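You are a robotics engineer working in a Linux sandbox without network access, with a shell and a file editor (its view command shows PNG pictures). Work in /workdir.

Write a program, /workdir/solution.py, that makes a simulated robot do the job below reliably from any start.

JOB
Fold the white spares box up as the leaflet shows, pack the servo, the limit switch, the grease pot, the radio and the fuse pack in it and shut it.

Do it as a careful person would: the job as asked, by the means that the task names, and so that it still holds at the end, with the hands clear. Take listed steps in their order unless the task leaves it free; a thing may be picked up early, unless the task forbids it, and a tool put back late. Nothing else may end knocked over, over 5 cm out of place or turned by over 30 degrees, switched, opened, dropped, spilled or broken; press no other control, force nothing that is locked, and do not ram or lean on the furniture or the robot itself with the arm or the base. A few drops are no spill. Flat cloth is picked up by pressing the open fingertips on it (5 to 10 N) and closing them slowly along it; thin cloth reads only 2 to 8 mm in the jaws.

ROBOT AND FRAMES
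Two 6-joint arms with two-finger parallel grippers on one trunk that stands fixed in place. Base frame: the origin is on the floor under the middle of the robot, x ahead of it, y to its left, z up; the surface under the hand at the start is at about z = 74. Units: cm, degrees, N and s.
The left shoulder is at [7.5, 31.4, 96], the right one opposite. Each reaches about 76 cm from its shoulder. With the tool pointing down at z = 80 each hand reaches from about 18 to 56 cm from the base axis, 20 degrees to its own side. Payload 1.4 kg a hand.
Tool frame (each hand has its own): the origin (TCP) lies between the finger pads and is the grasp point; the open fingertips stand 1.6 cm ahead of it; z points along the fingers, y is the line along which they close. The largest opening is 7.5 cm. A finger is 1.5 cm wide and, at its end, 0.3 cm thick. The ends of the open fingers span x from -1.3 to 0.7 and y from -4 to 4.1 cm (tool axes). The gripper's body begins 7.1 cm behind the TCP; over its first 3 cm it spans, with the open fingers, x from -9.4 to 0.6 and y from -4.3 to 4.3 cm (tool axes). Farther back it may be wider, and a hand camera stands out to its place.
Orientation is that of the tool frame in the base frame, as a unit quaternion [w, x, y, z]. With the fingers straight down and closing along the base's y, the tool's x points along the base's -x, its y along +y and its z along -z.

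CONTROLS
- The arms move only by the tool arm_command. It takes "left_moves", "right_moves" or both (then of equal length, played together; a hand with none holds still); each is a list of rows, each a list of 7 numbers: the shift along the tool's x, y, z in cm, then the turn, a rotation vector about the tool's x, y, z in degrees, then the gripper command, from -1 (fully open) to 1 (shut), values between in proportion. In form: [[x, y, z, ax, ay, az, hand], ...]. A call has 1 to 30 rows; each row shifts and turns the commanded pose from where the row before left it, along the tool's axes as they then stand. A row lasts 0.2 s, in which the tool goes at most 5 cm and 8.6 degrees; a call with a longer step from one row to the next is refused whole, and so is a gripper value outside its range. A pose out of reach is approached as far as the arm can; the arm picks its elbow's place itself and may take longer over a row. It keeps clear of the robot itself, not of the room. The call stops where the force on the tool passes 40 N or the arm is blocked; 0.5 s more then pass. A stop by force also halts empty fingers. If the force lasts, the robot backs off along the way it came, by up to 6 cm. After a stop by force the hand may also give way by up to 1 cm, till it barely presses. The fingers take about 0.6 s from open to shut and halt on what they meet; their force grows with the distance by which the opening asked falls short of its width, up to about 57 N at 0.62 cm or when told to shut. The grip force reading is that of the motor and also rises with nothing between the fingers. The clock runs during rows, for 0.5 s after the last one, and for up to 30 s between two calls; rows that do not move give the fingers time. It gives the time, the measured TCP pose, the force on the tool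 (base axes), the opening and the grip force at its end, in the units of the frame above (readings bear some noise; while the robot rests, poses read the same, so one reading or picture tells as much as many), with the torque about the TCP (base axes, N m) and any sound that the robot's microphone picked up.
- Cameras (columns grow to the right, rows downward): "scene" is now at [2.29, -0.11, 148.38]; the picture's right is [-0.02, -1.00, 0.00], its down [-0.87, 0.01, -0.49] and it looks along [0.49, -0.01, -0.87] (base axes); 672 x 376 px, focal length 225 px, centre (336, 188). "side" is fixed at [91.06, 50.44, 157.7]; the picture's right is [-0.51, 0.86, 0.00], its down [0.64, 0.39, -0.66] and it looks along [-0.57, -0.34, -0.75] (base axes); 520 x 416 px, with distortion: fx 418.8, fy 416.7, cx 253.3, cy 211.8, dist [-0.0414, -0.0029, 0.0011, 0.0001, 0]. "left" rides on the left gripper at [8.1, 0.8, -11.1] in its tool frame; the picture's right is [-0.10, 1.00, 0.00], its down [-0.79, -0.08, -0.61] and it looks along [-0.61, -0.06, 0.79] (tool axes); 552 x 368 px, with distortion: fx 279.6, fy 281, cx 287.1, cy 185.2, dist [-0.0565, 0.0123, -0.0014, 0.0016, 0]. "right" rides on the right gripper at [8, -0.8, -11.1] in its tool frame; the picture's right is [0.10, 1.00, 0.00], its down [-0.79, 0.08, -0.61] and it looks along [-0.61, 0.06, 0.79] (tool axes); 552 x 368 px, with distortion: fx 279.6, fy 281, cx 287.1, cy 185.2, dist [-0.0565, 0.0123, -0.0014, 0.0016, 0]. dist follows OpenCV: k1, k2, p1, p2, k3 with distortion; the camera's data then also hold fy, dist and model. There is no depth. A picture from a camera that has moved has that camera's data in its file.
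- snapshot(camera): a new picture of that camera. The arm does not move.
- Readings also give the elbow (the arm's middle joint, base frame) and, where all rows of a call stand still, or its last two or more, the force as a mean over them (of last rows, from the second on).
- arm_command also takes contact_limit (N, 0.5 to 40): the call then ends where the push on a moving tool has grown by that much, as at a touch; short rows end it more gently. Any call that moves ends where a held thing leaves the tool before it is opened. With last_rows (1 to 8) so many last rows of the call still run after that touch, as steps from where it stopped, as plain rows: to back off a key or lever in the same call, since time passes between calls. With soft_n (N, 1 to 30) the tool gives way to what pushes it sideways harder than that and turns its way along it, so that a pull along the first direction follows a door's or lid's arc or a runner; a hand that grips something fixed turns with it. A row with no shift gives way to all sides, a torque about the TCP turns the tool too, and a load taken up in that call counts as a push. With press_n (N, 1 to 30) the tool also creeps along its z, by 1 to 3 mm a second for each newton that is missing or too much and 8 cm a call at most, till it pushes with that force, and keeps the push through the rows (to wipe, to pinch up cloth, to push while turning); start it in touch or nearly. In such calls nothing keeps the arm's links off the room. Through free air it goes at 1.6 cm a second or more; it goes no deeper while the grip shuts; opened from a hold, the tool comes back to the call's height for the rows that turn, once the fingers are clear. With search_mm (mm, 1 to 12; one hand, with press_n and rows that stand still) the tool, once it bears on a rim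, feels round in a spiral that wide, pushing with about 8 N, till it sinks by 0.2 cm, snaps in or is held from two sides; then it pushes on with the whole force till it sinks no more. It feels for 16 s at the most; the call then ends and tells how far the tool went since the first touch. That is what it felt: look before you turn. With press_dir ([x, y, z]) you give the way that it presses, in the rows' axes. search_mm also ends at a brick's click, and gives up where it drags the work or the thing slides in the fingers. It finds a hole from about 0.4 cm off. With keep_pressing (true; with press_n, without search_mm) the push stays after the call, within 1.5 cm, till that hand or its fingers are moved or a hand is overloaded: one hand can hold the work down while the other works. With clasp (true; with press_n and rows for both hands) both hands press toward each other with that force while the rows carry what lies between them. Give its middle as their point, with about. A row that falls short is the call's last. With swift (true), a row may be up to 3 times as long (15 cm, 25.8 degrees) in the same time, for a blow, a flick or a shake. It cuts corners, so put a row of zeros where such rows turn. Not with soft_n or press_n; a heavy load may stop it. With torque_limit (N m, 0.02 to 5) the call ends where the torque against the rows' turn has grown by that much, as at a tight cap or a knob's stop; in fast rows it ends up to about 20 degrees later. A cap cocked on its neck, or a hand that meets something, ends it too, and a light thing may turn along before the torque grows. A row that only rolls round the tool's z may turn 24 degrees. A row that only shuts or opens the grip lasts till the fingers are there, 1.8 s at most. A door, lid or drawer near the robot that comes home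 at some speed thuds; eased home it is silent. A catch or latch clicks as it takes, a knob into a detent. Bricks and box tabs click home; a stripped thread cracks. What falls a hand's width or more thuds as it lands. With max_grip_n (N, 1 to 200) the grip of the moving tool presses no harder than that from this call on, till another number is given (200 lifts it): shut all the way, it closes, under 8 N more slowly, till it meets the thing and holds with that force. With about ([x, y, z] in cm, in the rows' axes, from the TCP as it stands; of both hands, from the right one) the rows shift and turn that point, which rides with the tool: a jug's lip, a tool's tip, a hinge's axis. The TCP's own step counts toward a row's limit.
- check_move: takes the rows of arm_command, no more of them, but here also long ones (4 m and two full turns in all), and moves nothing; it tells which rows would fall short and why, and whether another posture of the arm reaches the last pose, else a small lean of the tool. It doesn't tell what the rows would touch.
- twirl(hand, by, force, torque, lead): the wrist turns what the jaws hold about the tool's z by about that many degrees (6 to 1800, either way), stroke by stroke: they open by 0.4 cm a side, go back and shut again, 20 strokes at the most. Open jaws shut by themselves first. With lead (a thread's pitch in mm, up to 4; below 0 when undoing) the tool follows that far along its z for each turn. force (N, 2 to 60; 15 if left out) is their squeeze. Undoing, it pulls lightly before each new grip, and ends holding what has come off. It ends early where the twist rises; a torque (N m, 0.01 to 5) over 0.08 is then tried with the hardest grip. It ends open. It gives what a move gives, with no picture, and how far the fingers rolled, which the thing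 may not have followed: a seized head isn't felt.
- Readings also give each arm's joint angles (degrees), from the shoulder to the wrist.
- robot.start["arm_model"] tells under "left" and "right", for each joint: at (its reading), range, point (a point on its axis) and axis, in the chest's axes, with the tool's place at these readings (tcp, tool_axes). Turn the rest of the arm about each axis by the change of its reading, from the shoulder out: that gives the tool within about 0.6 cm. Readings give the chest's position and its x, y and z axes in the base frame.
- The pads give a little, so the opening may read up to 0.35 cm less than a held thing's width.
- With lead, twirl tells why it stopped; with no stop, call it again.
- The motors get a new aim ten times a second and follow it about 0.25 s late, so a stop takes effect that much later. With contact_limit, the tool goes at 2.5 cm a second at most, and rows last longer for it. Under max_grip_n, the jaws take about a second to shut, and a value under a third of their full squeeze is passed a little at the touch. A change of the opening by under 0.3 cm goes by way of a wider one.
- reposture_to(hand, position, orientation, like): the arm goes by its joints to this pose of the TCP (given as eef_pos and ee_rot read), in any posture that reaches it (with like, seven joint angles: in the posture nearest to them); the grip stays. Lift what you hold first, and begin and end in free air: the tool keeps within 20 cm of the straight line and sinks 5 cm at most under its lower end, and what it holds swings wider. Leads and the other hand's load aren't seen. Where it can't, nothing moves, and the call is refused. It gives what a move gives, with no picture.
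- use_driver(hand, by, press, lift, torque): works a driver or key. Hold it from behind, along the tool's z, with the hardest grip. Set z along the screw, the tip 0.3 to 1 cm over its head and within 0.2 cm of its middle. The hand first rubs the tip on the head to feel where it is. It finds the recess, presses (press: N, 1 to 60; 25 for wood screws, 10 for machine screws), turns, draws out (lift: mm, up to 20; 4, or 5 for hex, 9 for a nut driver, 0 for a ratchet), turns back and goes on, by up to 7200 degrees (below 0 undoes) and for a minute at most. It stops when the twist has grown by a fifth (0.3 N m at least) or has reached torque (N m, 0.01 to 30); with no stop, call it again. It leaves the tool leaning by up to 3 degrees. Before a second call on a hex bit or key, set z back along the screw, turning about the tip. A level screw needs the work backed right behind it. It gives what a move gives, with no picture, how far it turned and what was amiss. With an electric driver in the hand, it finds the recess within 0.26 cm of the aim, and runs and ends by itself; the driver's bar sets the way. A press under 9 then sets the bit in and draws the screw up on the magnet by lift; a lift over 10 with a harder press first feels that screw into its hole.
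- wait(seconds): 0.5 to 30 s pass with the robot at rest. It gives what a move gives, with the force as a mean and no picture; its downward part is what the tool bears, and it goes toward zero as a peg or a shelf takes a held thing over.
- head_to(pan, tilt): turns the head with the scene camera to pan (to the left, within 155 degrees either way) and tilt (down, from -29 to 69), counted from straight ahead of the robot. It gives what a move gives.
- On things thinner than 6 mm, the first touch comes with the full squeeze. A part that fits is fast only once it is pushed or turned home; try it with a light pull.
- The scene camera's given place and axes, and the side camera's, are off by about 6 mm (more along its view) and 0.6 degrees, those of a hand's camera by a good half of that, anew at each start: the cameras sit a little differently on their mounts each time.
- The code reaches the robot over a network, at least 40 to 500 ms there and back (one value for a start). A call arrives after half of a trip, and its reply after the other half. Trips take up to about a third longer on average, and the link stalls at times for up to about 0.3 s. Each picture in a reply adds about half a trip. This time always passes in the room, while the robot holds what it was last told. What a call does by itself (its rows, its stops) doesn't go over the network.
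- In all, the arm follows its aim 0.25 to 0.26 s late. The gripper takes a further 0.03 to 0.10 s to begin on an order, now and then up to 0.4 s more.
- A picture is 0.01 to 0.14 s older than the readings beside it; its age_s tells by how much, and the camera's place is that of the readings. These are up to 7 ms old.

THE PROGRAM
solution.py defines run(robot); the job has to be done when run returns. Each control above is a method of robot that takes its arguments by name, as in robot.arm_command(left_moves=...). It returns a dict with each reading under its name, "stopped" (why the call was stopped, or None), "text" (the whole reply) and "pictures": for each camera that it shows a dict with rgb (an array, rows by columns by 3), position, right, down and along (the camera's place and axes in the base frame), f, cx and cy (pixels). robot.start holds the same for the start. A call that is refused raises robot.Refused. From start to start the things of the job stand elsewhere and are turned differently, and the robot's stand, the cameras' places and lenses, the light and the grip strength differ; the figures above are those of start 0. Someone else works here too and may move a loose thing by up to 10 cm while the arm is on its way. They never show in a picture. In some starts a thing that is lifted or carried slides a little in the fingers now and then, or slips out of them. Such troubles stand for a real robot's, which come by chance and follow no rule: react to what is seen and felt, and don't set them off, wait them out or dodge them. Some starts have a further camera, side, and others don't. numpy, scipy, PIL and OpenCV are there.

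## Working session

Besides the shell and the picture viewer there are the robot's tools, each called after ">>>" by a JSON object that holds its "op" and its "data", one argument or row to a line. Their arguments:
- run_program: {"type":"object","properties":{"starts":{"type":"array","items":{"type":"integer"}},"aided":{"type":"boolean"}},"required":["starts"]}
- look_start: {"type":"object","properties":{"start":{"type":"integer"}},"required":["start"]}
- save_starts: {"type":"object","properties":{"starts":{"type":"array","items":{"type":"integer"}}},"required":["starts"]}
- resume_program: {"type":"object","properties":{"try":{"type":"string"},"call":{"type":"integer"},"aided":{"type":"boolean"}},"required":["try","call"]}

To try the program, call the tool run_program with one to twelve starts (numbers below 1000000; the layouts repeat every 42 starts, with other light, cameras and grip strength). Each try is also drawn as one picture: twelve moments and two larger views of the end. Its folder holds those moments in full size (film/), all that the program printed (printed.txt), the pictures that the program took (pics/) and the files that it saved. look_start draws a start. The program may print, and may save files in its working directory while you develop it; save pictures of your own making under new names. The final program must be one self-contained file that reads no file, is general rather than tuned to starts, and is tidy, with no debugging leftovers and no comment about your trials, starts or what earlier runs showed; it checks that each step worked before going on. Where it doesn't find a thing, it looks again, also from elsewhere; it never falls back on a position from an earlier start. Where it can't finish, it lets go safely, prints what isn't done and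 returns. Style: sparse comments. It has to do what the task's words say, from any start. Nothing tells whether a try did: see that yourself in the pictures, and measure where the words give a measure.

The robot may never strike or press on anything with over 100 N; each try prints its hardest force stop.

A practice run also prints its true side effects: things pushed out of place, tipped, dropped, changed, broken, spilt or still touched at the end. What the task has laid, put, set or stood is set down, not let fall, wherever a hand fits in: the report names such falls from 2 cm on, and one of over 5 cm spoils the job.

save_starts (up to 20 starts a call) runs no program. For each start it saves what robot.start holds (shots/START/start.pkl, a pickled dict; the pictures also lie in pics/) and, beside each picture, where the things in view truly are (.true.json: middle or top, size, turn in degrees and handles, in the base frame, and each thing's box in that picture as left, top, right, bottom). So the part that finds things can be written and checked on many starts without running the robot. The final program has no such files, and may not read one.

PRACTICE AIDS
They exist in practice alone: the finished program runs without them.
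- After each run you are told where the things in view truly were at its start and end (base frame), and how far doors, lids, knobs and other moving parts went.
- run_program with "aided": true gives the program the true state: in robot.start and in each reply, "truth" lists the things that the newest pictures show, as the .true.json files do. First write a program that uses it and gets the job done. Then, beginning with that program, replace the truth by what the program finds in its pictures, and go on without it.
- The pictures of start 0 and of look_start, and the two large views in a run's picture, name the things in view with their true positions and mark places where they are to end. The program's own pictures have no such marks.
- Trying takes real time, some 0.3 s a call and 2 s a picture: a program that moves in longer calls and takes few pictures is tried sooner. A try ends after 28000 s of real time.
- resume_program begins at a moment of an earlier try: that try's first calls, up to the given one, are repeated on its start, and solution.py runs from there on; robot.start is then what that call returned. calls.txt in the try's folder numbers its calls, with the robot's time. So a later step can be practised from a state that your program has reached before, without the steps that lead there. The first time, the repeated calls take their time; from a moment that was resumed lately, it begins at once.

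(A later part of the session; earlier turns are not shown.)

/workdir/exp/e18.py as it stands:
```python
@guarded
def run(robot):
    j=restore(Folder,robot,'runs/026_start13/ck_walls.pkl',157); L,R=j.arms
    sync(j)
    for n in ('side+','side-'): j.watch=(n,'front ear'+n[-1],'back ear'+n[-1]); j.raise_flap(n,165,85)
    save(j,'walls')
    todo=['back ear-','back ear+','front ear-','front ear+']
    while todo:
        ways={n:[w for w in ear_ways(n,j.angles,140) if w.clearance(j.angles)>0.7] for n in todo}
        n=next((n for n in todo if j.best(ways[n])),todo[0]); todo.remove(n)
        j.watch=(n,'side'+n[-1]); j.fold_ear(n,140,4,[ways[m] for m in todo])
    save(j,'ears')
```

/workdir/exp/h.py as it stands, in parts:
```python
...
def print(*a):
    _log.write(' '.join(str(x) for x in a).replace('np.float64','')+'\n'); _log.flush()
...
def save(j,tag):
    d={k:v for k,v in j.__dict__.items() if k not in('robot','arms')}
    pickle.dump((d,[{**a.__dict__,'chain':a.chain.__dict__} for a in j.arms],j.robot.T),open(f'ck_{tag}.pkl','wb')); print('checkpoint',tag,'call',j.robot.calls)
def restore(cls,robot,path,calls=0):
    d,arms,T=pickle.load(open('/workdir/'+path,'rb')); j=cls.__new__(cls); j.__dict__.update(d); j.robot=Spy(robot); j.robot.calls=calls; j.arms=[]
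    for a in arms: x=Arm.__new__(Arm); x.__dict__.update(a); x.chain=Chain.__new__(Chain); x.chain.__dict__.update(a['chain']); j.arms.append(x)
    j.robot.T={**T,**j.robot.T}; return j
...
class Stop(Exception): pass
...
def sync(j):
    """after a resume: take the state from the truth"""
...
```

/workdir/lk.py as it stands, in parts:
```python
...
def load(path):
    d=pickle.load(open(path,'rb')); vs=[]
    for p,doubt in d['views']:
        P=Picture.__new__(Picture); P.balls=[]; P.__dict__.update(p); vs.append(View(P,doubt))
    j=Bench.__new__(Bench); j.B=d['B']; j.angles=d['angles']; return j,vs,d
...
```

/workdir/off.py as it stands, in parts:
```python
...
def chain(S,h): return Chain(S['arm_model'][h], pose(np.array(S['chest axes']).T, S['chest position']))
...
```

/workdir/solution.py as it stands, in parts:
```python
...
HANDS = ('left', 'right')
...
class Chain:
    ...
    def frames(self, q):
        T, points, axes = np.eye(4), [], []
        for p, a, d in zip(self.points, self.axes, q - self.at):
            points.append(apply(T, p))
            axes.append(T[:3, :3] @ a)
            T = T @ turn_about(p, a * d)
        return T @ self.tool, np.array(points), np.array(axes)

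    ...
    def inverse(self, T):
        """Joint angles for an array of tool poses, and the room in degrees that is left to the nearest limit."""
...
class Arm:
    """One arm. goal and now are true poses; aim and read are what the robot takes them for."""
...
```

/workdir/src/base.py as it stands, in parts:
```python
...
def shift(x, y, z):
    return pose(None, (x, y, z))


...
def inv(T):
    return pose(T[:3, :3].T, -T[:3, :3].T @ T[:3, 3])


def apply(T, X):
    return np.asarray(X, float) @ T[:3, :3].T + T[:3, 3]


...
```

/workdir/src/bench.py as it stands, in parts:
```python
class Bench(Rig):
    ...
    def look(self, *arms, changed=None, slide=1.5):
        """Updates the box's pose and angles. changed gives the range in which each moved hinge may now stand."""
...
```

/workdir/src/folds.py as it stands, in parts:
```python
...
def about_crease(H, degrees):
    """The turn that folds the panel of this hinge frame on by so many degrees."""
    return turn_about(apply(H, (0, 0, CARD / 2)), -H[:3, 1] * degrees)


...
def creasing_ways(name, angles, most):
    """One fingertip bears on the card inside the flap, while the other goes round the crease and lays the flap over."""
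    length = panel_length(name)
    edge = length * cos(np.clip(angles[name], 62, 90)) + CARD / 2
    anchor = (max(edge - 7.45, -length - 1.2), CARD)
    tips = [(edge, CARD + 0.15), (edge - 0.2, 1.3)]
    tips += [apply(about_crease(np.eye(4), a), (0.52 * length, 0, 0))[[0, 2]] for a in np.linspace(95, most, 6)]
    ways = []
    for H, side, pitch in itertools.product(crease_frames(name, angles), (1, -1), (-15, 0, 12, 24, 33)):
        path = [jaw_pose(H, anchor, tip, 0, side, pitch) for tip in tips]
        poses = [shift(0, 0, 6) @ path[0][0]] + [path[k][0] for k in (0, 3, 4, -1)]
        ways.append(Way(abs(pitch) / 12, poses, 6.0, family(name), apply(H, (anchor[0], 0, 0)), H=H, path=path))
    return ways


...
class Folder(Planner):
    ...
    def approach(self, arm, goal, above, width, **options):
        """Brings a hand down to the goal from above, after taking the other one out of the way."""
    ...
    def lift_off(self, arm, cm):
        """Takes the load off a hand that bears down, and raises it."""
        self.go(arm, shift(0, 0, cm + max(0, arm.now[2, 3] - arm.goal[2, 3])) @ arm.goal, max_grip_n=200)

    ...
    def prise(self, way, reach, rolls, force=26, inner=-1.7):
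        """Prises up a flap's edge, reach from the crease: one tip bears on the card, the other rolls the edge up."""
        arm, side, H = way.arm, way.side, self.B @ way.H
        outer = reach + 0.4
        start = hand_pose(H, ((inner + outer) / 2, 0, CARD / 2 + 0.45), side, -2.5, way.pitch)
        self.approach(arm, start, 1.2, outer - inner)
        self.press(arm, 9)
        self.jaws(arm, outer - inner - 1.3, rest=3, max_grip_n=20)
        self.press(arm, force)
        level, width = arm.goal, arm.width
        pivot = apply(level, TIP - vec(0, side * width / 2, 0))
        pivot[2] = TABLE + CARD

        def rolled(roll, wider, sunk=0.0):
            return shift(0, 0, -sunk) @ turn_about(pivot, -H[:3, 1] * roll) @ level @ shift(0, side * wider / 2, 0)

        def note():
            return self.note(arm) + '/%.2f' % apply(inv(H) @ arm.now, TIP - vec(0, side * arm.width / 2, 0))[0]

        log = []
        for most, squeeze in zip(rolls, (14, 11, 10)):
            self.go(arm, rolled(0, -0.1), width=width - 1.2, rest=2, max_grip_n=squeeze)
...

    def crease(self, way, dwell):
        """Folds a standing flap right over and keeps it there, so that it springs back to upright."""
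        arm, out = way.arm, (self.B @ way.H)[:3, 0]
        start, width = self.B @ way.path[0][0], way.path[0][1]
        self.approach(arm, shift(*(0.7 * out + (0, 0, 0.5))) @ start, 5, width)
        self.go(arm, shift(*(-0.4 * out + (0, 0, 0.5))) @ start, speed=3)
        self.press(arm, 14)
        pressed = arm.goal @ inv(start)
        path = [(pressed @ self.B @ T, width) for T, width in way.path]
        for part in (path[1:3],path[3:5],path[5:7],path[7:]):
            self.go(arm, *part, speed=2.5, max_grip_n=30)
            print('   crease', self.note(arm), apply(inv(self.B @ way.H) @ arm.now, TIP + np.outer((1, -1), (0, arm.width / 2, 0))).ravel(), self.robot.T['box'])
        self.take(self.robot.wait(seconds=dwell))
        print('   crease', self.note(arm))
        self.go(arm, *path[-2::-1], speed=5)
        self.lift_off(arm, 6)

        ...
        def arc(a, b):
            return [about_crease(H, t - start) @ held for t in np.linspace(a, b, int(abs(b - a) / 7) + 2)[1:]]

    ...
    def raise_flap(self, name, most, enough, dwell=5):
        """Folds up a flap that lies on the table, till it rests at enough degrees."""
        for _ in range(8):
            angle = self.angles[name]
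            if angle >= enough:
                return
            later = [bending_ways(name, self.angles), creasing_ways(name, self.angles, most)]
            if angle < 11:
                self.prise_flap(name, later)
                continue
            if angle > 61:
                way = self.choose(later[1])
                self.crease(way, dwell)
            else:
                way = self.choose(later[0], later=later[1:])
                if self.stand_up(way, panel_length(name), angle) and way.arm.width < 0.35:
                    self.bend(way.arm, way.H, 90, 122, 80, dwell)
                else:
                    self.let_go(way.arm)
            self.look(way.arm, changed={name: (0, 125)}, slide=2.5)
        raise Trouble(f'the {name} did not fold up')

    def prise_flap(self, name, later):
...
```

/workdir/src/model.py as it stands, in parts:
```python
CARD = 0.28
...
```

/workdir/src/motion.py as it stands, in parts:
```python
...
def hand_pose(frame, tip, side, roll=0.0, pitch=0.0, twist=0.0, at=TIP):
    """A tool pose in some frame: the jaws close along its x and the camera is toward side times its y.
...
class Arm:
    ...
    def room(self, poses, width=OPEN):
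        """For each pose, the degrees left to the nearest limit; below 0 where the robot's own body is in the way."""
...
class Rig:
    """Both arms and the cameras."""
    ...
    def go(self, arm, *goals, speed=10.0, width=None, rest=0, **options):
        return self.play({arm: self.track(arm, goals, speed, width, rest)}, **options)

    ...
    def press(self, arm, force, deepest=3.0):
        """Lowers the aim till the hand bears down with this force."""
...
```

```bash
cd /workdir && python3 - <<'E'
p='src/folds.py'; s=open(p).read()
s=s.replace("""        self.press(arm, 14)
        pressed = arm.goal @ inv(start)
        path = [(pressed @ self.B @ T, width) for T, width in way.path]
        for part in (path[1:3],path[3:5],path[5:7],path[7:]):
            self.go(arm, *part, speed=2.5, max_grip_n=30)
""","""        self.press(arm, force)
        pressed = arm.goal @ inv(start)
        for T, width in way.path[1:]:
            pressed = shift(0, 0, -np.clip((force - arm.force[2]) / 25, -0.3, 0.3)) @ pressed
            self.go(arm, (pressed @ self.B @ T, width), speed=3, max_grip_n=40)
""").replace("def crease(self, way, dwell):","def crease(self, way, dwell, force=27):")
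s=s.replace("""        self.go(arm, *path[-2::-1], speed=5)
""","""        self.go(arm, *[(shift(0, 0, 0.4) @ pressed @ self.B @ T, width) for T, width in way.path[-2::-1]], speed=5)
""").replace("(0.52 * length, 0, 0)","(0.6 * length, 0, 0)")
s=s.replace("""            self.look(way.arm, changed={name: (0, 125)}, slide=2.5)
""","""            self.look(way.arm, changed={name: (0, 125)}, slide=2.5)
            if self.angles[name] < angle + 3: raise Stop('no gain')
""")
open(p,'w').write(s)
E
./b2 exp/e18.py
```

```text
(no output)
```

>>> {"op": "resume_program", "data": {
  "try": "runs/026_start13",
  "call": 157,
  "aided": true
}}

```text
start 13: the program ran to its end; ended at 366 s after 42 calls; force stops 3, the hardest at 44 N; side effects: none; picture: runs/035_start13/film.png
truly, at the start (base frame, cm): white spares box middle [41.7, 1.5, 74.1], turned 18.0 degrees; servo middle [62.0, -21.9, 75.0], turned 0.0 degrees; white spares box inside top [41.7, 1.7, 74.3], turned 18.0 degrees; limit switch middle [46.9, -24.4, 74.9], turned -113.0 degrees; grease pot middle [27.3, -25.6, 75.2], turned -82.0 degrees; radio middle [28.4, 48.6, 75.0], turned -118.0 degrees; fuse pack middle [50.3, 37.4, 75.1], turned 163.0 degrees; white spares box left front ear middle [34.8, -13.0, 74.1], turned to -0.0 degrees (shut 90.0, open 0.0); white spares box wall top middle [46.1, -12.2, 74.1], turned to -0.0 degrees (shut 90.0, open 0.0); white spares box inner wall middle [47.0, -14.8, 74.1], turned to 0.0 degrees (shut 90.0, open 0.0); white spares box front wall middle [45.3, -9.5, 74.1], turned to -0.0 degrees (shut 90.0, open 0.0); white spares box left side middle [31.2, -1.8, 74.1], turned to 0.0 degrees (shut 90.0, open 0.0); line sensor middle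 [34.0, -36.5, 75.8], turned -90.0 degrees; long spacer middle [45.0, -36.4, 76.3], turned -90.0 degrees; white spares box lid flap middle [31.6, 33.3, 74.1], turned to 0.0 degrees (shut 90.0, open 0.0); white spares box right front ear middle [55.9, -6.3, 74.1], turned to -0.0 degrees (shut 90.0, open 0.0)
truly, at the end (base frame, cm): white spares box middle [38.5, 2.8, 74.1], turned 11.0 degrees; servo middle [62.0, -21.9, 75.0], turned 0.0 degrees; white spares box inside top [38.5, 2.9, 74.3], turned 11.0 degrees; limit switch middle [46.9, -24.4, 74.9], turned -113.0 degrees; grease pot middle [27.3, -25.6, 75.2], turned -82.0 degrees; radio middle [28.4, 48.6, 75.0], turned -118.0 degrees; fuse pack middle [50.3, 37.4, 75.1], turned 163.0 degrees; white spares box right front ear middle [50.2, -6.8, 76.4], turned to 0.2 degrees (shut 90.0, open 0.0); white spares box right side middle [47.9, 4.7, 76.4], turned to 68.7 degrees (shut 90.0, open 0.0); white spares box front wall middle [40.8, -8.6, 74.2], turned to 0.1 degrees (shut 90.0, open 0.0); white spares box wall top middle [41.4, -11.4, 74.2], turned to -0.0 degrees (shut 90.0, open 0.0); white spares box inner wall middle [41.9, -14.1, 74.2], turned to -0.0 degrees (shut 90.0, open 0.0); white spares box left front ear middle [31.5, -10.6, 76.4], turned to -0.0 degrees (shut 90.0, open 0.0); white spares box left side middle [29.2, 0.9, 76.5], turned to 69.0 degrees (shut 90.0, open 0.0); white spares box right back ear middle [45.5, 16.0, 76.4], turned to 0.6 degrees (shut 90.0, open 0.0); white spares box back wall middle [36.2, 14.2, 74.2], turned to 0.0 degrees (shut 90.0, open 0.0)
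truly, parts that move: white spares box left front ear turns from 90 (shut) to 0 (open) degrees: -0 at the start, -0 to -0 on the way, -0 at the end; white spares box wall top turns from 90 (shut) to 0 (open) degrees: -0 at the start, -0 to -0 on the way, -0 at the end; white spares box inner wall turns from 90 (shut) to 0 (open) degrees: 0 at the start, 0 to 0 on the way, -0 at the end; white spares box front wall turns from 90 (shut) to 0 (open) degrees: -0 at the start, -0 to 0.4 on the way, 0.1 at the end; white spares box left side turns from 90 (shut) to 0 (open) degrees: 0 at the start, 0 to 69.4 on the way, 69 at the end; white spares box lid flap turns from 90 (shut) to 0 (open) degrees: 0 at the start, 0 to 0 on the way, 0 at the end; white spares box right front ear turns from 90 (shut) to 0 (open) degrees: -0 at the start, -0 to 0.2 on the way, 0.2 at the end; white spares box right side turns from 90 (shut) to 0 (open) degrees: 27.2 at the start, 27.2 to 119.7 on the way, 68.7 at the end
```

```bash
cd /workdir && ./show '[-12:]'
```

```text
/workdir/runs/035_start13
aim-read left [ 6.02 37.34]
aim-read right [0.38 0.85]
[161 297s] look   B=(37.3,1.6,14.3) true(38.3,1.6,14) side+=27/27 side-=69/69 share 0.72
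   bent 119,0,1/38/0.23/1
[174 322s] look left side+ B=(37.8,1.2,15.4) true(38.8,1.1,15) side+=69/69 side-=69/69 share 0.68
   crease 72,0,1/0/7.49/29 [ 1.13 -0.13  0.3  -6.31 -0.05 -0.52] ([38.4, 1.0, 74.1], 14.0, 0)
   !! 189 stopped in row 7 (right hand): the force on the tool passed its limit at 44 N (the readings are from after the []
   crease 93,0,1/1/6.43/10 [ 0.61  0.15  2.35 -5.36  0.18 -0.03] ([38.7, 1.4, 74.1], 14.0, 0)
   !! 190 stopped in row 5 (right hand): the force on the tool passed its limit at 40 N (the readings are from after the []
   crease 106,0,1/0/5.46/11 [ 0.03  0.42  2.76 -4.68  0.51  0.01] ([39.0, 1.8, 74.1], 14.0, 0)
   !! 191 stopped in row 6 (right hand): the force on the tool passed its limit at 40 N (the readings are from after the []
   crease 110,0,1/0/4.84/3 [ 0.5   0.91  2.96 -3.44  1.04  0.14] ([39.6, 2.6, 74.1], 14.0, 0)
   crease 106,0,1/0/3.83/22 [-0.04  0.93  1.97 -3.12  1.07 -0.3 ] ([38.8, 2.6, 74.1], 12.0, 0)
   crease 110,0,1/0/3.20/26 [-0.08  1.    1.37 -2.78  1.1  -0.36] ([38.9, 2.7, 74.1], 12.0, 0)
   crease 107,0,1/0/2.79/27 [-0.28  1.05  0.13 -2.86  1.12 -0.92] ([39.0, 2.8, 74.1], 12.0, 0)
   crease 107,0,1/0/2.79/27
[199 365s] look right side+ B=(37.6,2.9,12.3) true(38.5,2.8,11) side+=69/69 side-=69/69 share 0.72
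STOP Stop no gain
```

```bash
cd /workdir && python3 - <<'E'
p='src/folds.py'; s=open(p).read()
s=s.replace("""    tips = [(edge, CARD + 0.15), (edge - 0.2, 1.3)]
    tips += [apply(about_crease(np.eye(4), a), (0.6 * length, 0, 0))[[0, 2]] for a in np.linspace(95, most, 6)]
""","""    arc = [apply(about_crease(np.eye(4), a), (0.68 * length, 0, 0))[[0, 2]] for a in np.linspace(90, most, 7)]
    tips = [(edge + (arc[0][0] - edge) * s * s, CARD + 0.15 + (arc[0][1] - CARD - 0.15) * s) for s in np.arange(0, 1, 0.2)] + arc
""").replace("[path[k][0] for k in (0, 3, 4, -1)]","[path[k][0] for k in (0, 5, 7, -1)]")
s=s.replace("""(0, arm.width / 2, 0))).ravel(), self.robot.T['box'])""","""(0, arm.width / 2, 0)))[:, [0, 2]].ravel(), round(width, 2), self.robot.T['box'][0][:2], arm.force @ (self.B @ way.H)[:3, :3])""")
s=s.replace("        pressed = arm.goal @ inv(start)\n","        pressed = arm.goal @ inv(start)\n        print('   ', arm.hand, way.cost, self.note(arm), pressed[:3, 3])\n")
s=s.replace("            if self.angles[name] < angle + 3","            if name == 'side+' and angle < 60: save(self, 'bent')\n            if self.angles[name] < angle + 3")
open(p,'w').write(s)
E
./b2 exp/e18.py
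```

```text
(no output)
```

>>> {"op": "resume_program", "data": {
  "try": "runs/026_start13",
  "call": 157,
  "aided": true
}}

```text
start 13: the program ran to its end; ended at 370 s after 49 calls; force stops 0; side effects: none; picture: runs/036_start13/film.png
truly, at the start (base frame, cm): white spares box middle [41.7, 1.5, 74.1], turned 18.0 degrees; servo middle [62.0, -21.9, 75.0], turned 0.0 degrees; white spares box inside top [41.7, 1.7, 74.3], turned 18.0 degrees; limit switch middle [46.9, -24.4, 74.9], turned -113.0 degrees; grease pot middle [27.3, -25.6, 75.2], turned -82.0 degrees; radio middle [28.4, 48.6, 75.0], turned -118.0 degrees; fuse pack middle [50.3, 37.4, 75.1], turned 163.0 degrees; white spares box left front ear middle [34.8, -13.0, 74.1], turned to -0.0 degrees (shut 90.0, open 0.0); white spares box wall top middle [46.1, -12.2, 74.1], turned to -0.0 degrees (shut 90.0, open 0.0); white spares box inner wall middle [47.0, -14.8, 74.1], turned to 0.0 degrees (shut 90.0, open 0.0); white spares box front wall middle [45.3, -9.5, 74.1], turned to -0.0 degrees (shut 90.0, open 0.0); white spares box left side middle [31.2, -1.8, 74.1], turned to 0.0 degrees (shut 90.0, open 0.0); line sensor middle [34.0, -36.5, 75.8], turned -90.0 degrees; long spacer middle [45.0, -36.4, 76.3], turned -90.0 degrees; white spares box lid flap middle [31.6, 33.3, 74.1], turned to 0.0 degrees (shut 90.0, open 0.0); white spares box right front ear middle [55.9, -6.3, 74.1], turned to -0.0 degrees (shut 90.0, open 0.0)
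truly, at the end (base frame, cm): white spares box middle [38.5, 1.3, 74.1], turned 13.0 degrees; servo middle [62.0, -21.9, 75.0], turned 0.0 degrees; white spares box inside top [38.5, 1.4, 74.3], turned 13.0 degrees; limit switch middle [46.9, -24.4, 74.9], turned -113.0 degrees; grease pot middle [27.3, -25.6, 75.2], turned -82.0 degrees; radio middle [28.4, 48.6, 75.0], turned -118.0 degrees; fuse pack middle [50.3, 37.4, 75.1], turned 163.0 degrees; white spares box right front ear middle [50.2, -8.2, 76.5], turned to 0.2 degrees (shut 90.0, open 0.0); white spares box right side middle [47.7, 3.3, 76.5], turned to 72.4 degrees (shut 90.0, open 0.0); white spares box front wall middle [41.0, -10.1, 74.2], turned to 0.4 degrees (shut 90.0, open 0.0); white spares box wall top middle [41.6, -12.8, 74.2], turned to -0.1 degrees (shut 90.0, open 0.0); white spares box inner wall middle [42.2, -15.5, 74.2], turned to -0.0 degrees (shut 90.0, open 0.0); white spares box left front ear middle [31.7, -12.3, 76.4], turned to -0.0 degrees (shut 90.0, open 0.0); white spares box left side middle [29.2, -0.8, 76.5], turned to 69.1 degrees (shut 90.0, open 0.0); white spares box right back ear middle [45.1, 14.6, 76.5], turned to 0.6 degrees (shut 90.0, open 0.0); white spares box back wall middle [36.0, 12.6, 74.1], turned to 0.0 degrees (shut 90.0, open 0.0)
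truly, parts that move: white spares box left front ear turns from 90 (shut) to 0 (open) degrees: -0 at the start, -0 to -0 on the way, -0 at the end; white spares box wall top turns from 90 (shut) to 0 (open) degrees: -0 at the start, -0.1 to -0 on the way, -0.1 at the end; white spares box inner wall turns from 90 (shut) to 0 (open) degrees: 0 at the start, 0 to 0 on the way, -0 at the end; white spares box front wall turns from 90 (shut) to 0 (open) degrees: -0 at the start, -0 to 0.5 on the way, 0.4 at the end; white spares box left side turns from 90 (shut) to 0 (open) degrees: 0 at the start, 0 to 69.4 on the way, 69.1 at the end; white spares box lid flap turns from 90 (shut) to 0 (open) degrees: 0 at the start, 0 to 0 on the way, 0 at the end; white spares box right front ear turns from 90 (shut) to 0 (open) degrees: -0 at the start, -0 to 0.2 on the way, 0.2 at the end; white spares box right side turns from 90 (shut) to 0 (open) degrees: 27.2 at the start, 27.2 to 123.6 on the way, 72.4 at the end
```

```bash
cd /workdir && ./show '[-12:]'
```

```text
/workdir/runs/036_start13
aim-read left [ 6.02 37.34]
aim-read right [0.38 0.85]
[161 297s] look   B=(37.3,1.6,14.3) true(38.3,1.6,14) side+=27/27 side-=69/69 share 0.72
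   !! 167 stopped in row 6 (left hand): the held thing left the tool; the commanded pose is now the measured one []
   bent 121,0,1/49/0.20/4
[175 322s] look left side+ B=(37.7,1.4,14.5) true(38.7,1.3,14) side+=71/70 side-=69/69 share 0.66
checkpoint bent call 175
    right 0.0 70,0,1/0/7.51/26 [-0.39 -0.1  -2.55]
   crease 72,0,1/0/7.49/27 [-6.44 -0.42  1.02  0.25] 7.43 [38.0, 1.2] [ 0.08  3.49 27.3 ]
   crease 77,0,1/0/7.50/30 [-6.47 -0.41  0.91  0.89] 7.33 [38.0, 1.2] [-1.31  3.33 29.7 ]
   crease 85,0,1/0/7.17/30 [-6.38 -0.42  0.52  1.52] 7.17 [38.0, 1.2] [-4.53  3.24 30.  ]
   crease 91,0,1/0/6.95/32 [-6.32 -0.44  0.15  2.1 ] 6.95 [38.1, 1.2] [-7.3   3.34 31.8 ]
   crease 97,0,1/0/6.70/36 [-6.08 -0.31 -0.22  2.93] 6.7 [38.2, 1.2] [-11.87   4.01  36.3 ]
   crease 102,0,1/0/6.05/22 [-5.32 -0.01 -0.32  3.4 ] 6.05 [38.6, 1.3] [-8.08 -0.49 22.1 ]
   crease 108,0,1/0/5.34/21 [-4.84 -0.01 -0.56  3.19] 5.35 [38.6, 1.3] [-6.52  0.76 21.1 ]
   crease 113,0,1/0/4.62/20 [-4.44 -0.03 -0.83  2.85] 4.62 [38.6, 1.3] [-5.96  0.51 19.9 ]
   crease 119,0,1/0/3.86/21 [-3.97 -0.05 -0.96  2.37] 3.9 [38.8, 1.3] [-8.55 -1.5  21.1 ]
   crease 119,0,1/0/3.49/19 [-3.67 -0.1  -0.82  1.92] 3.23 [38.9, 1.3] [-7.87  1.11 19.2 ]
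   crease 124,0,1/3/2.76/24 [-3.22 -0.24 -0.75  1.  ] 2.69 [38.9, 1.3] [-7.07  1.42 24.2 ]
   crease 124,0,1/3/2.76/26
[206 370s] look right side+ B=(37.5,1.3,13.3) true(38.5,1.3,13) side+=71/72 side-=69/69 share 0.72
STOP Stop no gain
```

```bash
cd /workdir && cat >> exp/h.py <<'E'
DATA=[]
_take=Rig.take
def _take2(j,reply):
    _take(j,reply)
    for a in j.arms: DATA.append((j.robot.calls,a.hand,a.aim,a.read,a.q,a.force,np.array(reply[a.hand+'_wrist_torque']),bool(reply.get('stopped'))))
    pickle.dump(DATA,open('data.pkl','wb'))
    return reply
Rig.take=_take2
E
cat > exp/e19.py <<'E'
@guarded
def run(robot):
    j=restore(Folder,robot,'runs/036_start13/ck_bent.pkl',175); L,R=j.arms
    sync(j)
    for arm,y in ((R,0),(L,3)):
      for twist,x in ((0,0),(90*arm.side,-2)):
        T=hand_pose(j.B,(x,y,CARD+0.4),arm.side,0,0,twist)
        if arm.room(T[None],0.0)[0]<5: T=hand_pose(j.B,(x,y,CARD+0.4),-arm.side,0,0,twist)
        if arm.room(T[None],0.0)[0]<5: print('skip'); continue
        j.approach(arm,T,2,0.0)
        j.press(arm,22)
        G=arm.goal
        for d in ((1,0,0),(-1,0,0),(0,1,0),(0,-1,0)):
            j.go(arm,shift(*(1.5*np.array(d)))@G,speed=5)
        j.go(arm,G)
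        j.lift_off(arm,5)
E
./b2 exp/e19.py
```

```text
(no output)
```

>>> {"op": "resume_program", "data": {
  "try": "runs/036_start13",
  "call": 175,
  "aided": true
}}

```text
start 13: the program ran to its end; ended at 410 s after 69 calls; force stops 0; side effects: none; picture: runs/037_start13/film.png
truly, at the start (base frame, cm): white spares box middle [41.7, 1.5, 74.1], turned 18.0 degrees; servo middle [62.0, -21.9, 75.0], turned 0.0 degrees; white spares box inside top [41.7, 1.7, 74.3], turned 18.0 degrees; limit switch middle [46.9, -24.4, 74.9], turned -113.0 degrees; grease pot middle [27.3, -25.6, 75.2], turned -82.0 degrees; radio middle [28.4, 48.6, 75.0], turned -118.0 degrees; fuse pack middle [50.3, 37.4, 75.1], turned 163.0 degrees; white spares box left front ear middle [34.8, -13.0, 74.1], turned to -0.0 degrees (shut 90.0, open 0.0); white spares box wall top middle [46.1, -12.2, 74.1], turned to -0.0 degrees (shut 90.0, open 0.0); white spares box inner wall middle [47.0, -14.8, 74.1], turned to 0.0 degrees (shut 90.0, open 0.0); white spares box front wall middle [45.3, -9.5, 74.1], turned to -0.0 degrees (shut 90.0, open 0.0); white spares box left side middle [31.2, -1.8, 74.1], turned to 0.0 degrees (shut 90.0, open 0.0); line sensor middle [34.0, -36.5, 75.8], turned -90.0 degrees; long spacer middle [45.0, -36.4, 76.3], turned -90.0 degrees; white spares box lid flap middle [31.6, 33.3, 74.1], turned to 0.0 degrees (shut 90.0, open 0.0); white spares box right front ear middle [55.9, -6.3, 74.1], turned to -0.0 degrees (shut 90.0, open 0.0)
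truly, at the end (base frame, cm): white spares box middle [38.7, 1.2, 74.1], turned 14.0 degrees; servo middle [62.0, -21.9, 75.0], turned 0.0 degrees; white spares box inside top [38.7, 1.4, 74.3], turned 14.0 degrees; limit switch middle [46.9, -24.4, 74.9], turned -113.0 degrees; grease pot middle [27.3, -25.6, 75.2], turned -82.0 degrees; radio middle [28.4, 48.6, 75.0], turned -118.0 degrees; fuse pack middle [50.3, 37.4, 75.1], turned 163.0 degrees; white spares box left side middle [29.5, -1.1, 76.5], turned to 69.2 degrees (shut 90.0, open 0.0); white spares box back wall middle [35.9, 12.5, 74.2], turned to 0.1 degrees (shut 90.0, open 0.0); white spares box left back ear middle [26.7, 10.1, 76.4], turned to 0.1 degrees (shut 90.0, open 0.0); white spares box right side middle [48.0, 3.5, 76.5], turned to 69.6 degrees (shut 90.0, open 0.0); white spares box right back ear middle [45.1, 14.7, 76.5], turned to 0.6 degrees (shut 90.0, open 0.0); white spares box front wall middle [41.6, -10.1, 74.2], turned to 0.0 degrees (shut 90.0, open 0.0); white spares box left front ear middle [32.4, -12.5, 76.4], turned to -0.0 degrees (shut 90.0, open 0.0); white spares box wall top middle [42.3, -12.8, 74.2], turned to -0.1 degrees (shut 90.0, open 0.0); white spares box right front ear middle [50.8, -7.9, 76.5], turned to 0.2 degrees (shut 90.0, open 0.0)
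truly, parts that move: white spares box left front ear turns from 90 (shut) to 0 (open) degrees: -0 at the start, -0 to -0 on the way, -0 at the end; white spares box wall top turns from 90 (shut) to 0 (open) degrees: -0 at the start, -0.1 to -0 on the way, -0.1 at the end; white spares box inner wall turns from 90 (shut) to 0 (open) degrees: 0 at the start, 0 to 0 on the way, 0 at the end; white spares box front wall turns from 90 (shut) to 0 (open) degrees: -0 at the start, -0 to 0.2 on the way, 0 at the end; white spares box left side turns from 90 (shut) to 0 (open) degrees: 0 at the start, 0 to 69.4 on the way, 69.2 at the end; white spares box lid flap turns from 90 (shut) to 0 (open) degrees: 0 at the start, 0 to 0 on the way, 0 at the end; white spares box right front ear turns from 90 (shut) to 0 (open) degrees: -0 at the start, -0 to 0.2 on the way, 0.2 at the end; white spares box right side turns from 90 (shut) to 0 (open) degrees: 27.2 at the start, 27.2 to 121 on the way, 69.6 at the end
```

```bash
cd /workdir && ./show '[:0]' && cat > /tmp/k.py <<'E'
import sys,os,pickle,glob; os.chdir('/tmp'); sys.path.insert(0,'/workdir')
from solution import *
import builtins; print=builtins.print
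d=sys.argv[1]; st=int(d.split('start')[1])
start=pickle.load(open(f'/workdir/shots/{st}/start.pkl','rb'))
D=pickle.load(open(f'/workdir/{d}/data.pkl','rb'))
for hand in HANDS:
    a=Arm(hand,start); X=[];Y=[]
    for c,h,aim,read,q,F,M,stop in D:
        if h!=hand or stop: continue
        T,P,A=a.chain.frames(q)
        tau=np.array([ax@(np.cross(T[:3,3]-p,F)/100+M) for p,ax in zip(P,A)])
        dq=a.chain.inverse(read)[0]-a.chain.inverse(aim)[0]
        X.append(dq);Y.append(tau)
    X=np.array(X);Y=np.array(Y); print(hand,len(X))
    for i in range(6):
        k,b=np.polyfit(X[:,i],Y[:,i],1); r=Y[:,i]-k*X[:,i]-b
        print(f' j{i} K={k:.3f} Nm/deg ({k*57.3:.0f} Nm/rad) b={b:.2f} resid {r.std():.3f} range dq {X[:,i].min():.2f}..{X[:,i].max():.2f}')
E
python3 /tmp/k.py runs/037_start13
```

```text
/workdir/runs/037_start13
aim-read left [0.52 0.47]
aim-read right [0.37 0.85]
[179 322s] look   B=(37.7,1.3,14.6) true(38.7,1.2,14) side+=70/70 side-=69/69 share 0.69

left 65
 j0 K=4.677 Nm/deg (268 Nm/rad) b=-0.27 resid 0.383 range dq -0.46..0.51
 j1 K=6.278 Nm/deg (360 Nm/rad) b=0.17 resid 1.093 range dq -1.39..0.33
 j2 K=4.472 Nm/deg (256 Nm/rad) b=-1.69 resid 1.194 range dq -0.86..0.64
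 j3 K=0.459 Nm/deg (26 Nm/rad) b=-0.12 resid 0.815 range dq -1.66..3.78
 j4 K=0.234 Nm/deg (13 Nm/rad) b=0.02 resid 0.124 range dq -2.70..1.92
 j5 K=0.216 Nm/deg (12 Nm/rad) b=-0.00 resid 0.074 range dq -1.62..1.44
right 65
 j0 K=1.708 Nm/deg (98 Nm/rad) b=0.60 resid 0.646 range dq -1.08..0.10
 j1 K=3.793 Nm/deg (217 Nm/rad) b=-1.12 resid 3.154 range dq -1.21..1.09
 j2 K=0.977 Nm/deg (56 Nm/rad) b=-1.36 resid 1.560 range dq -1.74..0.95
 j3 K=0.572 Nm/deg (33 Nm/rad) b=-0.36 resid 0.723 range dq -1.20..4.42
 j4 K=0.216 Nm/deg (12 Nm/rad) b=-0.06 resid 0.138 range dq -1.67..3.26
 j5 K=0.117 Nm/deg (7 Nm/rad) b=-0.05 resid 0.104 range dq -1.05..1.64
```

```bash
cd /workdir && cat >> /tmp/k.py <<'E'
hand=sys.argv[2]; a=Arm(hand,start)
for c,h,aim,read,q,F,M,stop in D:
    if h!=hand: continue
    T,P,A=a.chain.frames(q)
    tau=np.array([ax@(np.cross(T[:3,3]-p,F)/100+M) for p,ax in zip(P,A)])
    dq=a.chain.inverse(read)[0]-a.chain.inverse(aim)[0]
    if np.abs(F).max()>3 or c%4==0: print(c,F.round(0),M,'d',read[:3,3]-aim[:3,3],'dq',dq,'tau',tau)
E
python3 /tmp/k.py runs/037_start13 right | tail -n +15 | head -45
```

```text
180 [-0. -0. -1.] [0.03 0.03 0.  ] d [-0.36  0.04  0.06] dq [-0.29 -0.68  0.64 -0.02  0.36  0.47] tau [-0.07  0.19  0.17  0.02  0.04 -0.01]
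183 [-6. -7.  2.] [ 0.03  0.08 -0.03] d [ 0.14 -0.22 -0.22] dq [-0.47  0.4  -0.28  0.11 -0.35  0.48] tau [-0.27  0.95  2.85  2.4  -0.03  0.37]
184 [-6. -6.  2.] [ 0.05  0.04 -0.03] d [ 0.27 -0.17 -0.25] dq [-0.55  0.47 -0.36 -0.11 -0.36  0.39] tau [-0.34  0.81  2.48  2.09  0.02  0.33]
185 [ 5.  5. -1.] [ 0.    0.09 -0.04] d [ 0.13 -0.31 -0.45] dq [-0.52  0.66 -0.21 -0.   -0.35  0.36] tau [-0.09 -0.86 -2.15 -1.69  0.   -0.23]
187 [-3. -4.  5.] [ 0.03  0.06 -0.04] d [ 0.16 -0.32  0.09] dq [-0.56  0.13 -0.5   0.82 -0.35  0.24] tau [-0.21 -1.27  0.63  1.33  0.13  0.21]
188 [-5. -5. 10.] [0.1  0.09 0.02] d [ 0.17 -0.39  0.47] dq [-0.43 -0.24 -0.61  1.41  0.23  0.36] tau [ 0.04 -2.97  0.22  1.83  0.16  0.22]
189 [-1.  2. 18.] [ 0.05  0.22 -0.01] d [ 0.19 -0.44  0.83] dq [-0.36 -0.44 -1.04  2.26  0.58  0.43] tau [ 0.92 -8.08 -4.13  0.24  0.22 -0.01]
190 [ 1.  5. 18.] [ 0.01  0.21 -0.01] d [ 0.18 -0.45  0.95] dq [-0.31 -0.61 -1.    2.39  0.7   0.47] tau [ 1.12 -8.37 -5.14 -0.61  0.2  -0.13]
191 [-5. -2. 19.] [0.11 0.12 0.03] d [ 0.16 -0.49  1.08] dq [-0.33 -0.86 -0.82  2.46  0.7   0.46] tau [ 1.01 -7.24 -2.39  1.49  0.19  0.17]
192 [-4. -0. 21.] [0.09 0.2  0.  ] d [ 0.16 -0.5   1.18] dq [-0.33 -1.   -0.8   2.57  0.7   0.45] tau [ 1.14 -8.39 -3.36  1.17  0.19  0.14]
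193 [-8.  1. 22.] [0.03 0.06 0.02] d [-1.08 -0.61  1.13] dq [ 0.1  -1.21 -0.3   4.03 -0.86  1.64] tau [ 2.78 -8.37 -2.79  1.81 -0.36  0.32]
194 [ 1.  3. 21.] [0.09 0.2  0.01] d [ 1.36 -0.35  1.19] dq [-0.48 -0.77 -1.01  0.74  3.11 -0.46] tau [ 0.58 -9.62 -5.47 -0.35  0.63 -0.16]
195 [-4. -5. 19.] [0.12 0.1  0.08] d [ 0.16 -1.75  1.21] dq [-0.37 -0.75 -0.54  4.38  3.26 -0.02] tau [-0.18 -6.95 -1.66  2.18  0.74  0.13]
196 [-4.  6. 22.] [-0.15  0.13 -0.05] d [0.15 0.62 1.09] dq [ 0.08 -1.02 -0.97  0.84 -0.65  1.02] tau [ 3.32 -9.54 -5.16 -0.02 -0.42  0.12]
197 [-4.  0. 23.] [ 0.12  0.18 -0.02] d [ 0.18 -0.51  1.16] dq [-0.32 -1.07 -0.59  2.32  0.81  0.46] tau [ 1.38 -9.28 -3.82  1.15  0.17  0.17]
200 [-2.  0.  2.] [-0.12  0.03  0.06] d [ 0.32 -0.39 -0.06] dq [-0.49  0.51 -0.81  0.82  0.41 -0.16] tau [ 0.68 -0.79 -0.14  0.37 -0.21 -0.03]
202 [-2. -4.  2.] [-0.05 -0.04  0.07] d [ 0.46 -0.47 -0.17] dq [-0.71  0.48 -0.48  0.29  0.28 -0.38] tau [-0.56 -0.14  0.93  1.04  0.29 -0.22]
204 [ 0. -2.  8.] [-0.05  0.08  0.04] d [ 0.39 -0.46  0.15] dq [-0.61  0.11 -0.57  0.82  0.38 -0.28] tau [-0.73 -2.79 -0.85  0.75  0.15 -0.15]
205 [-1. -2. 13.] [-0.14  0.12  0.  ] d [ 0.36 -0.49  0.51] dq [-0.65 -0.28 -0.69  1.42  0.31 -0.31] tau [-0.24 -5.03 -1.79  1.08 -0.11 -0.08]
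206 [ 2.  2. 19.] [-0.16  0.1   0.06] d [ 0.36 -0.5   0.8 ] dq [-0.62 -0.56 -0.86  1.95  0.4  -0.29] tau [-0.17 -8.23 -4.46  0.13 -0.21 -0.03]
207 [-2. -3. 18.] [-0.09  0.    0.02] d [ 0.37 -0.51  0.9 ] dq [-0.7  -0.66 -0.91  2.11  0.24 -0.26] tau [-0.3  -7.01 -2.49  1.4  -0.13 -0.13]
208 [-1. -3. 21.] [-0.08  0.   -0.02] d [ 0.35 -0.51  1.03] dq [-0.72 -0.63 -1.27  2.62  0.1  -0.38] tau [-0.47 -8.01 -3.03  1.41 -0.13 -0.1 ]
209 [-5. -4. 18.] [-0.02 -0.13  0.01] d [-0.78 -0.74  1.02] dq [-0.47 -0.51 -0.95  4.41 -1.13  0.34] tau [ 0.58 -6.35 -1.39  2.2  -0.45 -0.12]
210 [ 7. -1. 22.] [-0.07  0.15  0.05] d [ 1.47 -0.52  1.  ] dq [-1.08 -0.53 -1.74  1.41  1.79 -1.05] tau [-2.48 -9.7  -5.58 -0.23  0.6  -0.2 ]
211 [-0. -6. 20.] [ 0.03 -0.02 -0.04] d [ 0.31 -1.79  1.  ] dq [-1.07 -0.57 -1.06  4.42  2.01 -1.05] tau [-1.93 -7.61 -2.36  1.93  0.47 -0.28]
212 [ 3.  2. 21.] [-0.09  0.13  0.03] d [0.39 0.63 1.  ] dq [-0.46 -0.73 -1.1   0.67 -1.67  0.94] tau [-0.13 -9.38 -5.34 -0.17 -0.48  0.07]
213 [ 1. -3. 22.] [ 0.01  0.08 -0.04] d [ 0.29 -0.52  1.  ] dq [-0.91 -0.88 -0.67  2.11 -0.5  -0.34] tau [-1.46 -8.82 -3.81  1.05  0.05 -0.11]
214 [ 2.  0. -4.] [ 0.05 -0.02  0.01] d [ 0.52 -0.17 -0.7 ] dq [-0.61  1.09 -0.39 -0.78 -0.01 -0.28] tau [-0.47  1.42  0.29 -0.57  0.22 -0.01]
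215 [ 5. -4.  2.] [-0.05  0.08 -0.05] d [-0.36  0.08 -0.06] dq [-0.05 -0.45  0.7  -0.01  0.83  1.18] tau [ 0.11 -0.26 -1.81 -1.38  0.08 -0.01]
216 [ 3. -3.  2.] [-0.01  0.08 -0.06] d [-0.34  0.08 -0.07] dq [-0.07 -0.37  0.64  0.03  0.73  1.05] tau [-0.08 -0.19 -1.29 -0.95  0.14 -0.  ]
217 [ 4. -2.  1.] [-0.01  0.07 -0.05] d [-0.34  0.08 -0.07] dq [-0.07 -0.37  0.64  0.03  0.73  1.05] tau [ 0.29 -0.09 -1.07 -0.84 -0.1   0.05]
219 [ 3. -2.  1.] [-0.01  0.07 -0.05] d [-0.35  0.08 -0.07] dq [-0.08 -0.39  0.66  0.02  0.73  1.04] tau [ 0.12 -0.05 -1.   -0.82 -0.    0.03]
220 [ 2. -3.  1.] [-0.02  0.07 -0.04] d [-0.35  0.08 -0.07] dq [-0.08 -0.39  0.66  0.02  0.73  1.02] tau [-0.19 -0.02 -0.82 -0.69  0.19 -0.03]
223 [ 4. -2.  1.] [-0.03  0.09 -0.07] d [-0.35  0.08 -0.07] dq [-0.09 -0.49  0.76 -0.08  0.67  0.89] tau [ 0.27 -0.19 -1.12 -0.79 -0.07  0.07]
224 [ 2. -2.  1.] [-0.02  0.07 -0.11] d [-0.35  0.09 -0.07] dq [-0.08 -0.51  0.77 -0.08  0.67  0.91] tau [ 0.03 -0.08 -0.77 -0.59  0.02  0.09]
228 [ 4. -4.  2.] [ 0.01  0.06 -0.06] d [-0.39  0.09 -0.09] dq [-0.12 -0.47  0.8  -0.03  0.73  1.01] tau [ 0.   -0.28 -1.73 -1.26  0.08 -0.01]
229 [ 3. -2.  1.] [-0.04  0.08 -0.07] d [-0.39  0.1  -0.1 ] dq [-0.1  -0.49  0.84 -0.06  0.73  1.02] tau [ 0.19 -0.16 -1.09 -0.81 -0.03  0.06]
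230 [ 4. -3.  1.] [ 0.03  0.07 -0.08] d [-0.4  0.1 -0.1] dq [-0.11 -0.5   0.86 -0.06  0.73  1.01] tau [ 0.12  0.01 -1.24 -1.07 -0.04  0.05]
232 [ 2. -2.  1.] [ 0.01  0.1  -0.03] d [-0.4   0.11 -0.1 ] dq [-0.1  -0.52  0.87 -0.06  0.72  1.  ] tau [ 0.01 -0.04 -0.71 -0.52  0.07 -0.  ]
233 [ 3. -3.  1.] [-0.04  0.07 -0.06] d [-0.4   0.11 -0.1 ] dq [-0.1  -0.52  0.87 -0.06  0.72  1.  ] tau [ 0.05 -0.1  -1.17 -0.95  0.06  0.02]
235 [ 3. -2.  0.] [ 0.    0.05 -0.06] d [-0.4   0.11 -0.1 ] dq [-0.1  -0.52  0.87 -0.06  0.72  1.  ] tau [ 0.09  0.1  -0.93 -0.9  -0.02  0.03]
236 [ 2. -2.  0.] [ 0.02  0.08 -0.07] d [-0.4   0.11 -0.1 ] dq [-0.1  -0.52  0.87 -0.06  0.72  1.  ] tau [-0.1   0.02 -0.64 -0.54  0.09  0.03]
240 [ 2. -2.  1.] [-0.04  0.04 -0.05] d [-0.4   0.11 -0.09] dq [-0.12 -0.61  0.94 -0.13  0.67  0.97] tau [-0.03 -0.13 -0.92 -0.71  0.09  0.01]
244 [ 2. -1.  1.] [ 0.02  0.07 -0.08] d [-0.4   0.12 -0.09] dq [-0.11 -0.63  0.95 -0.13  0.67  0.98] tau [ 0.12 -0.11 -0.52 -0.31 -0.06  0.09]
```

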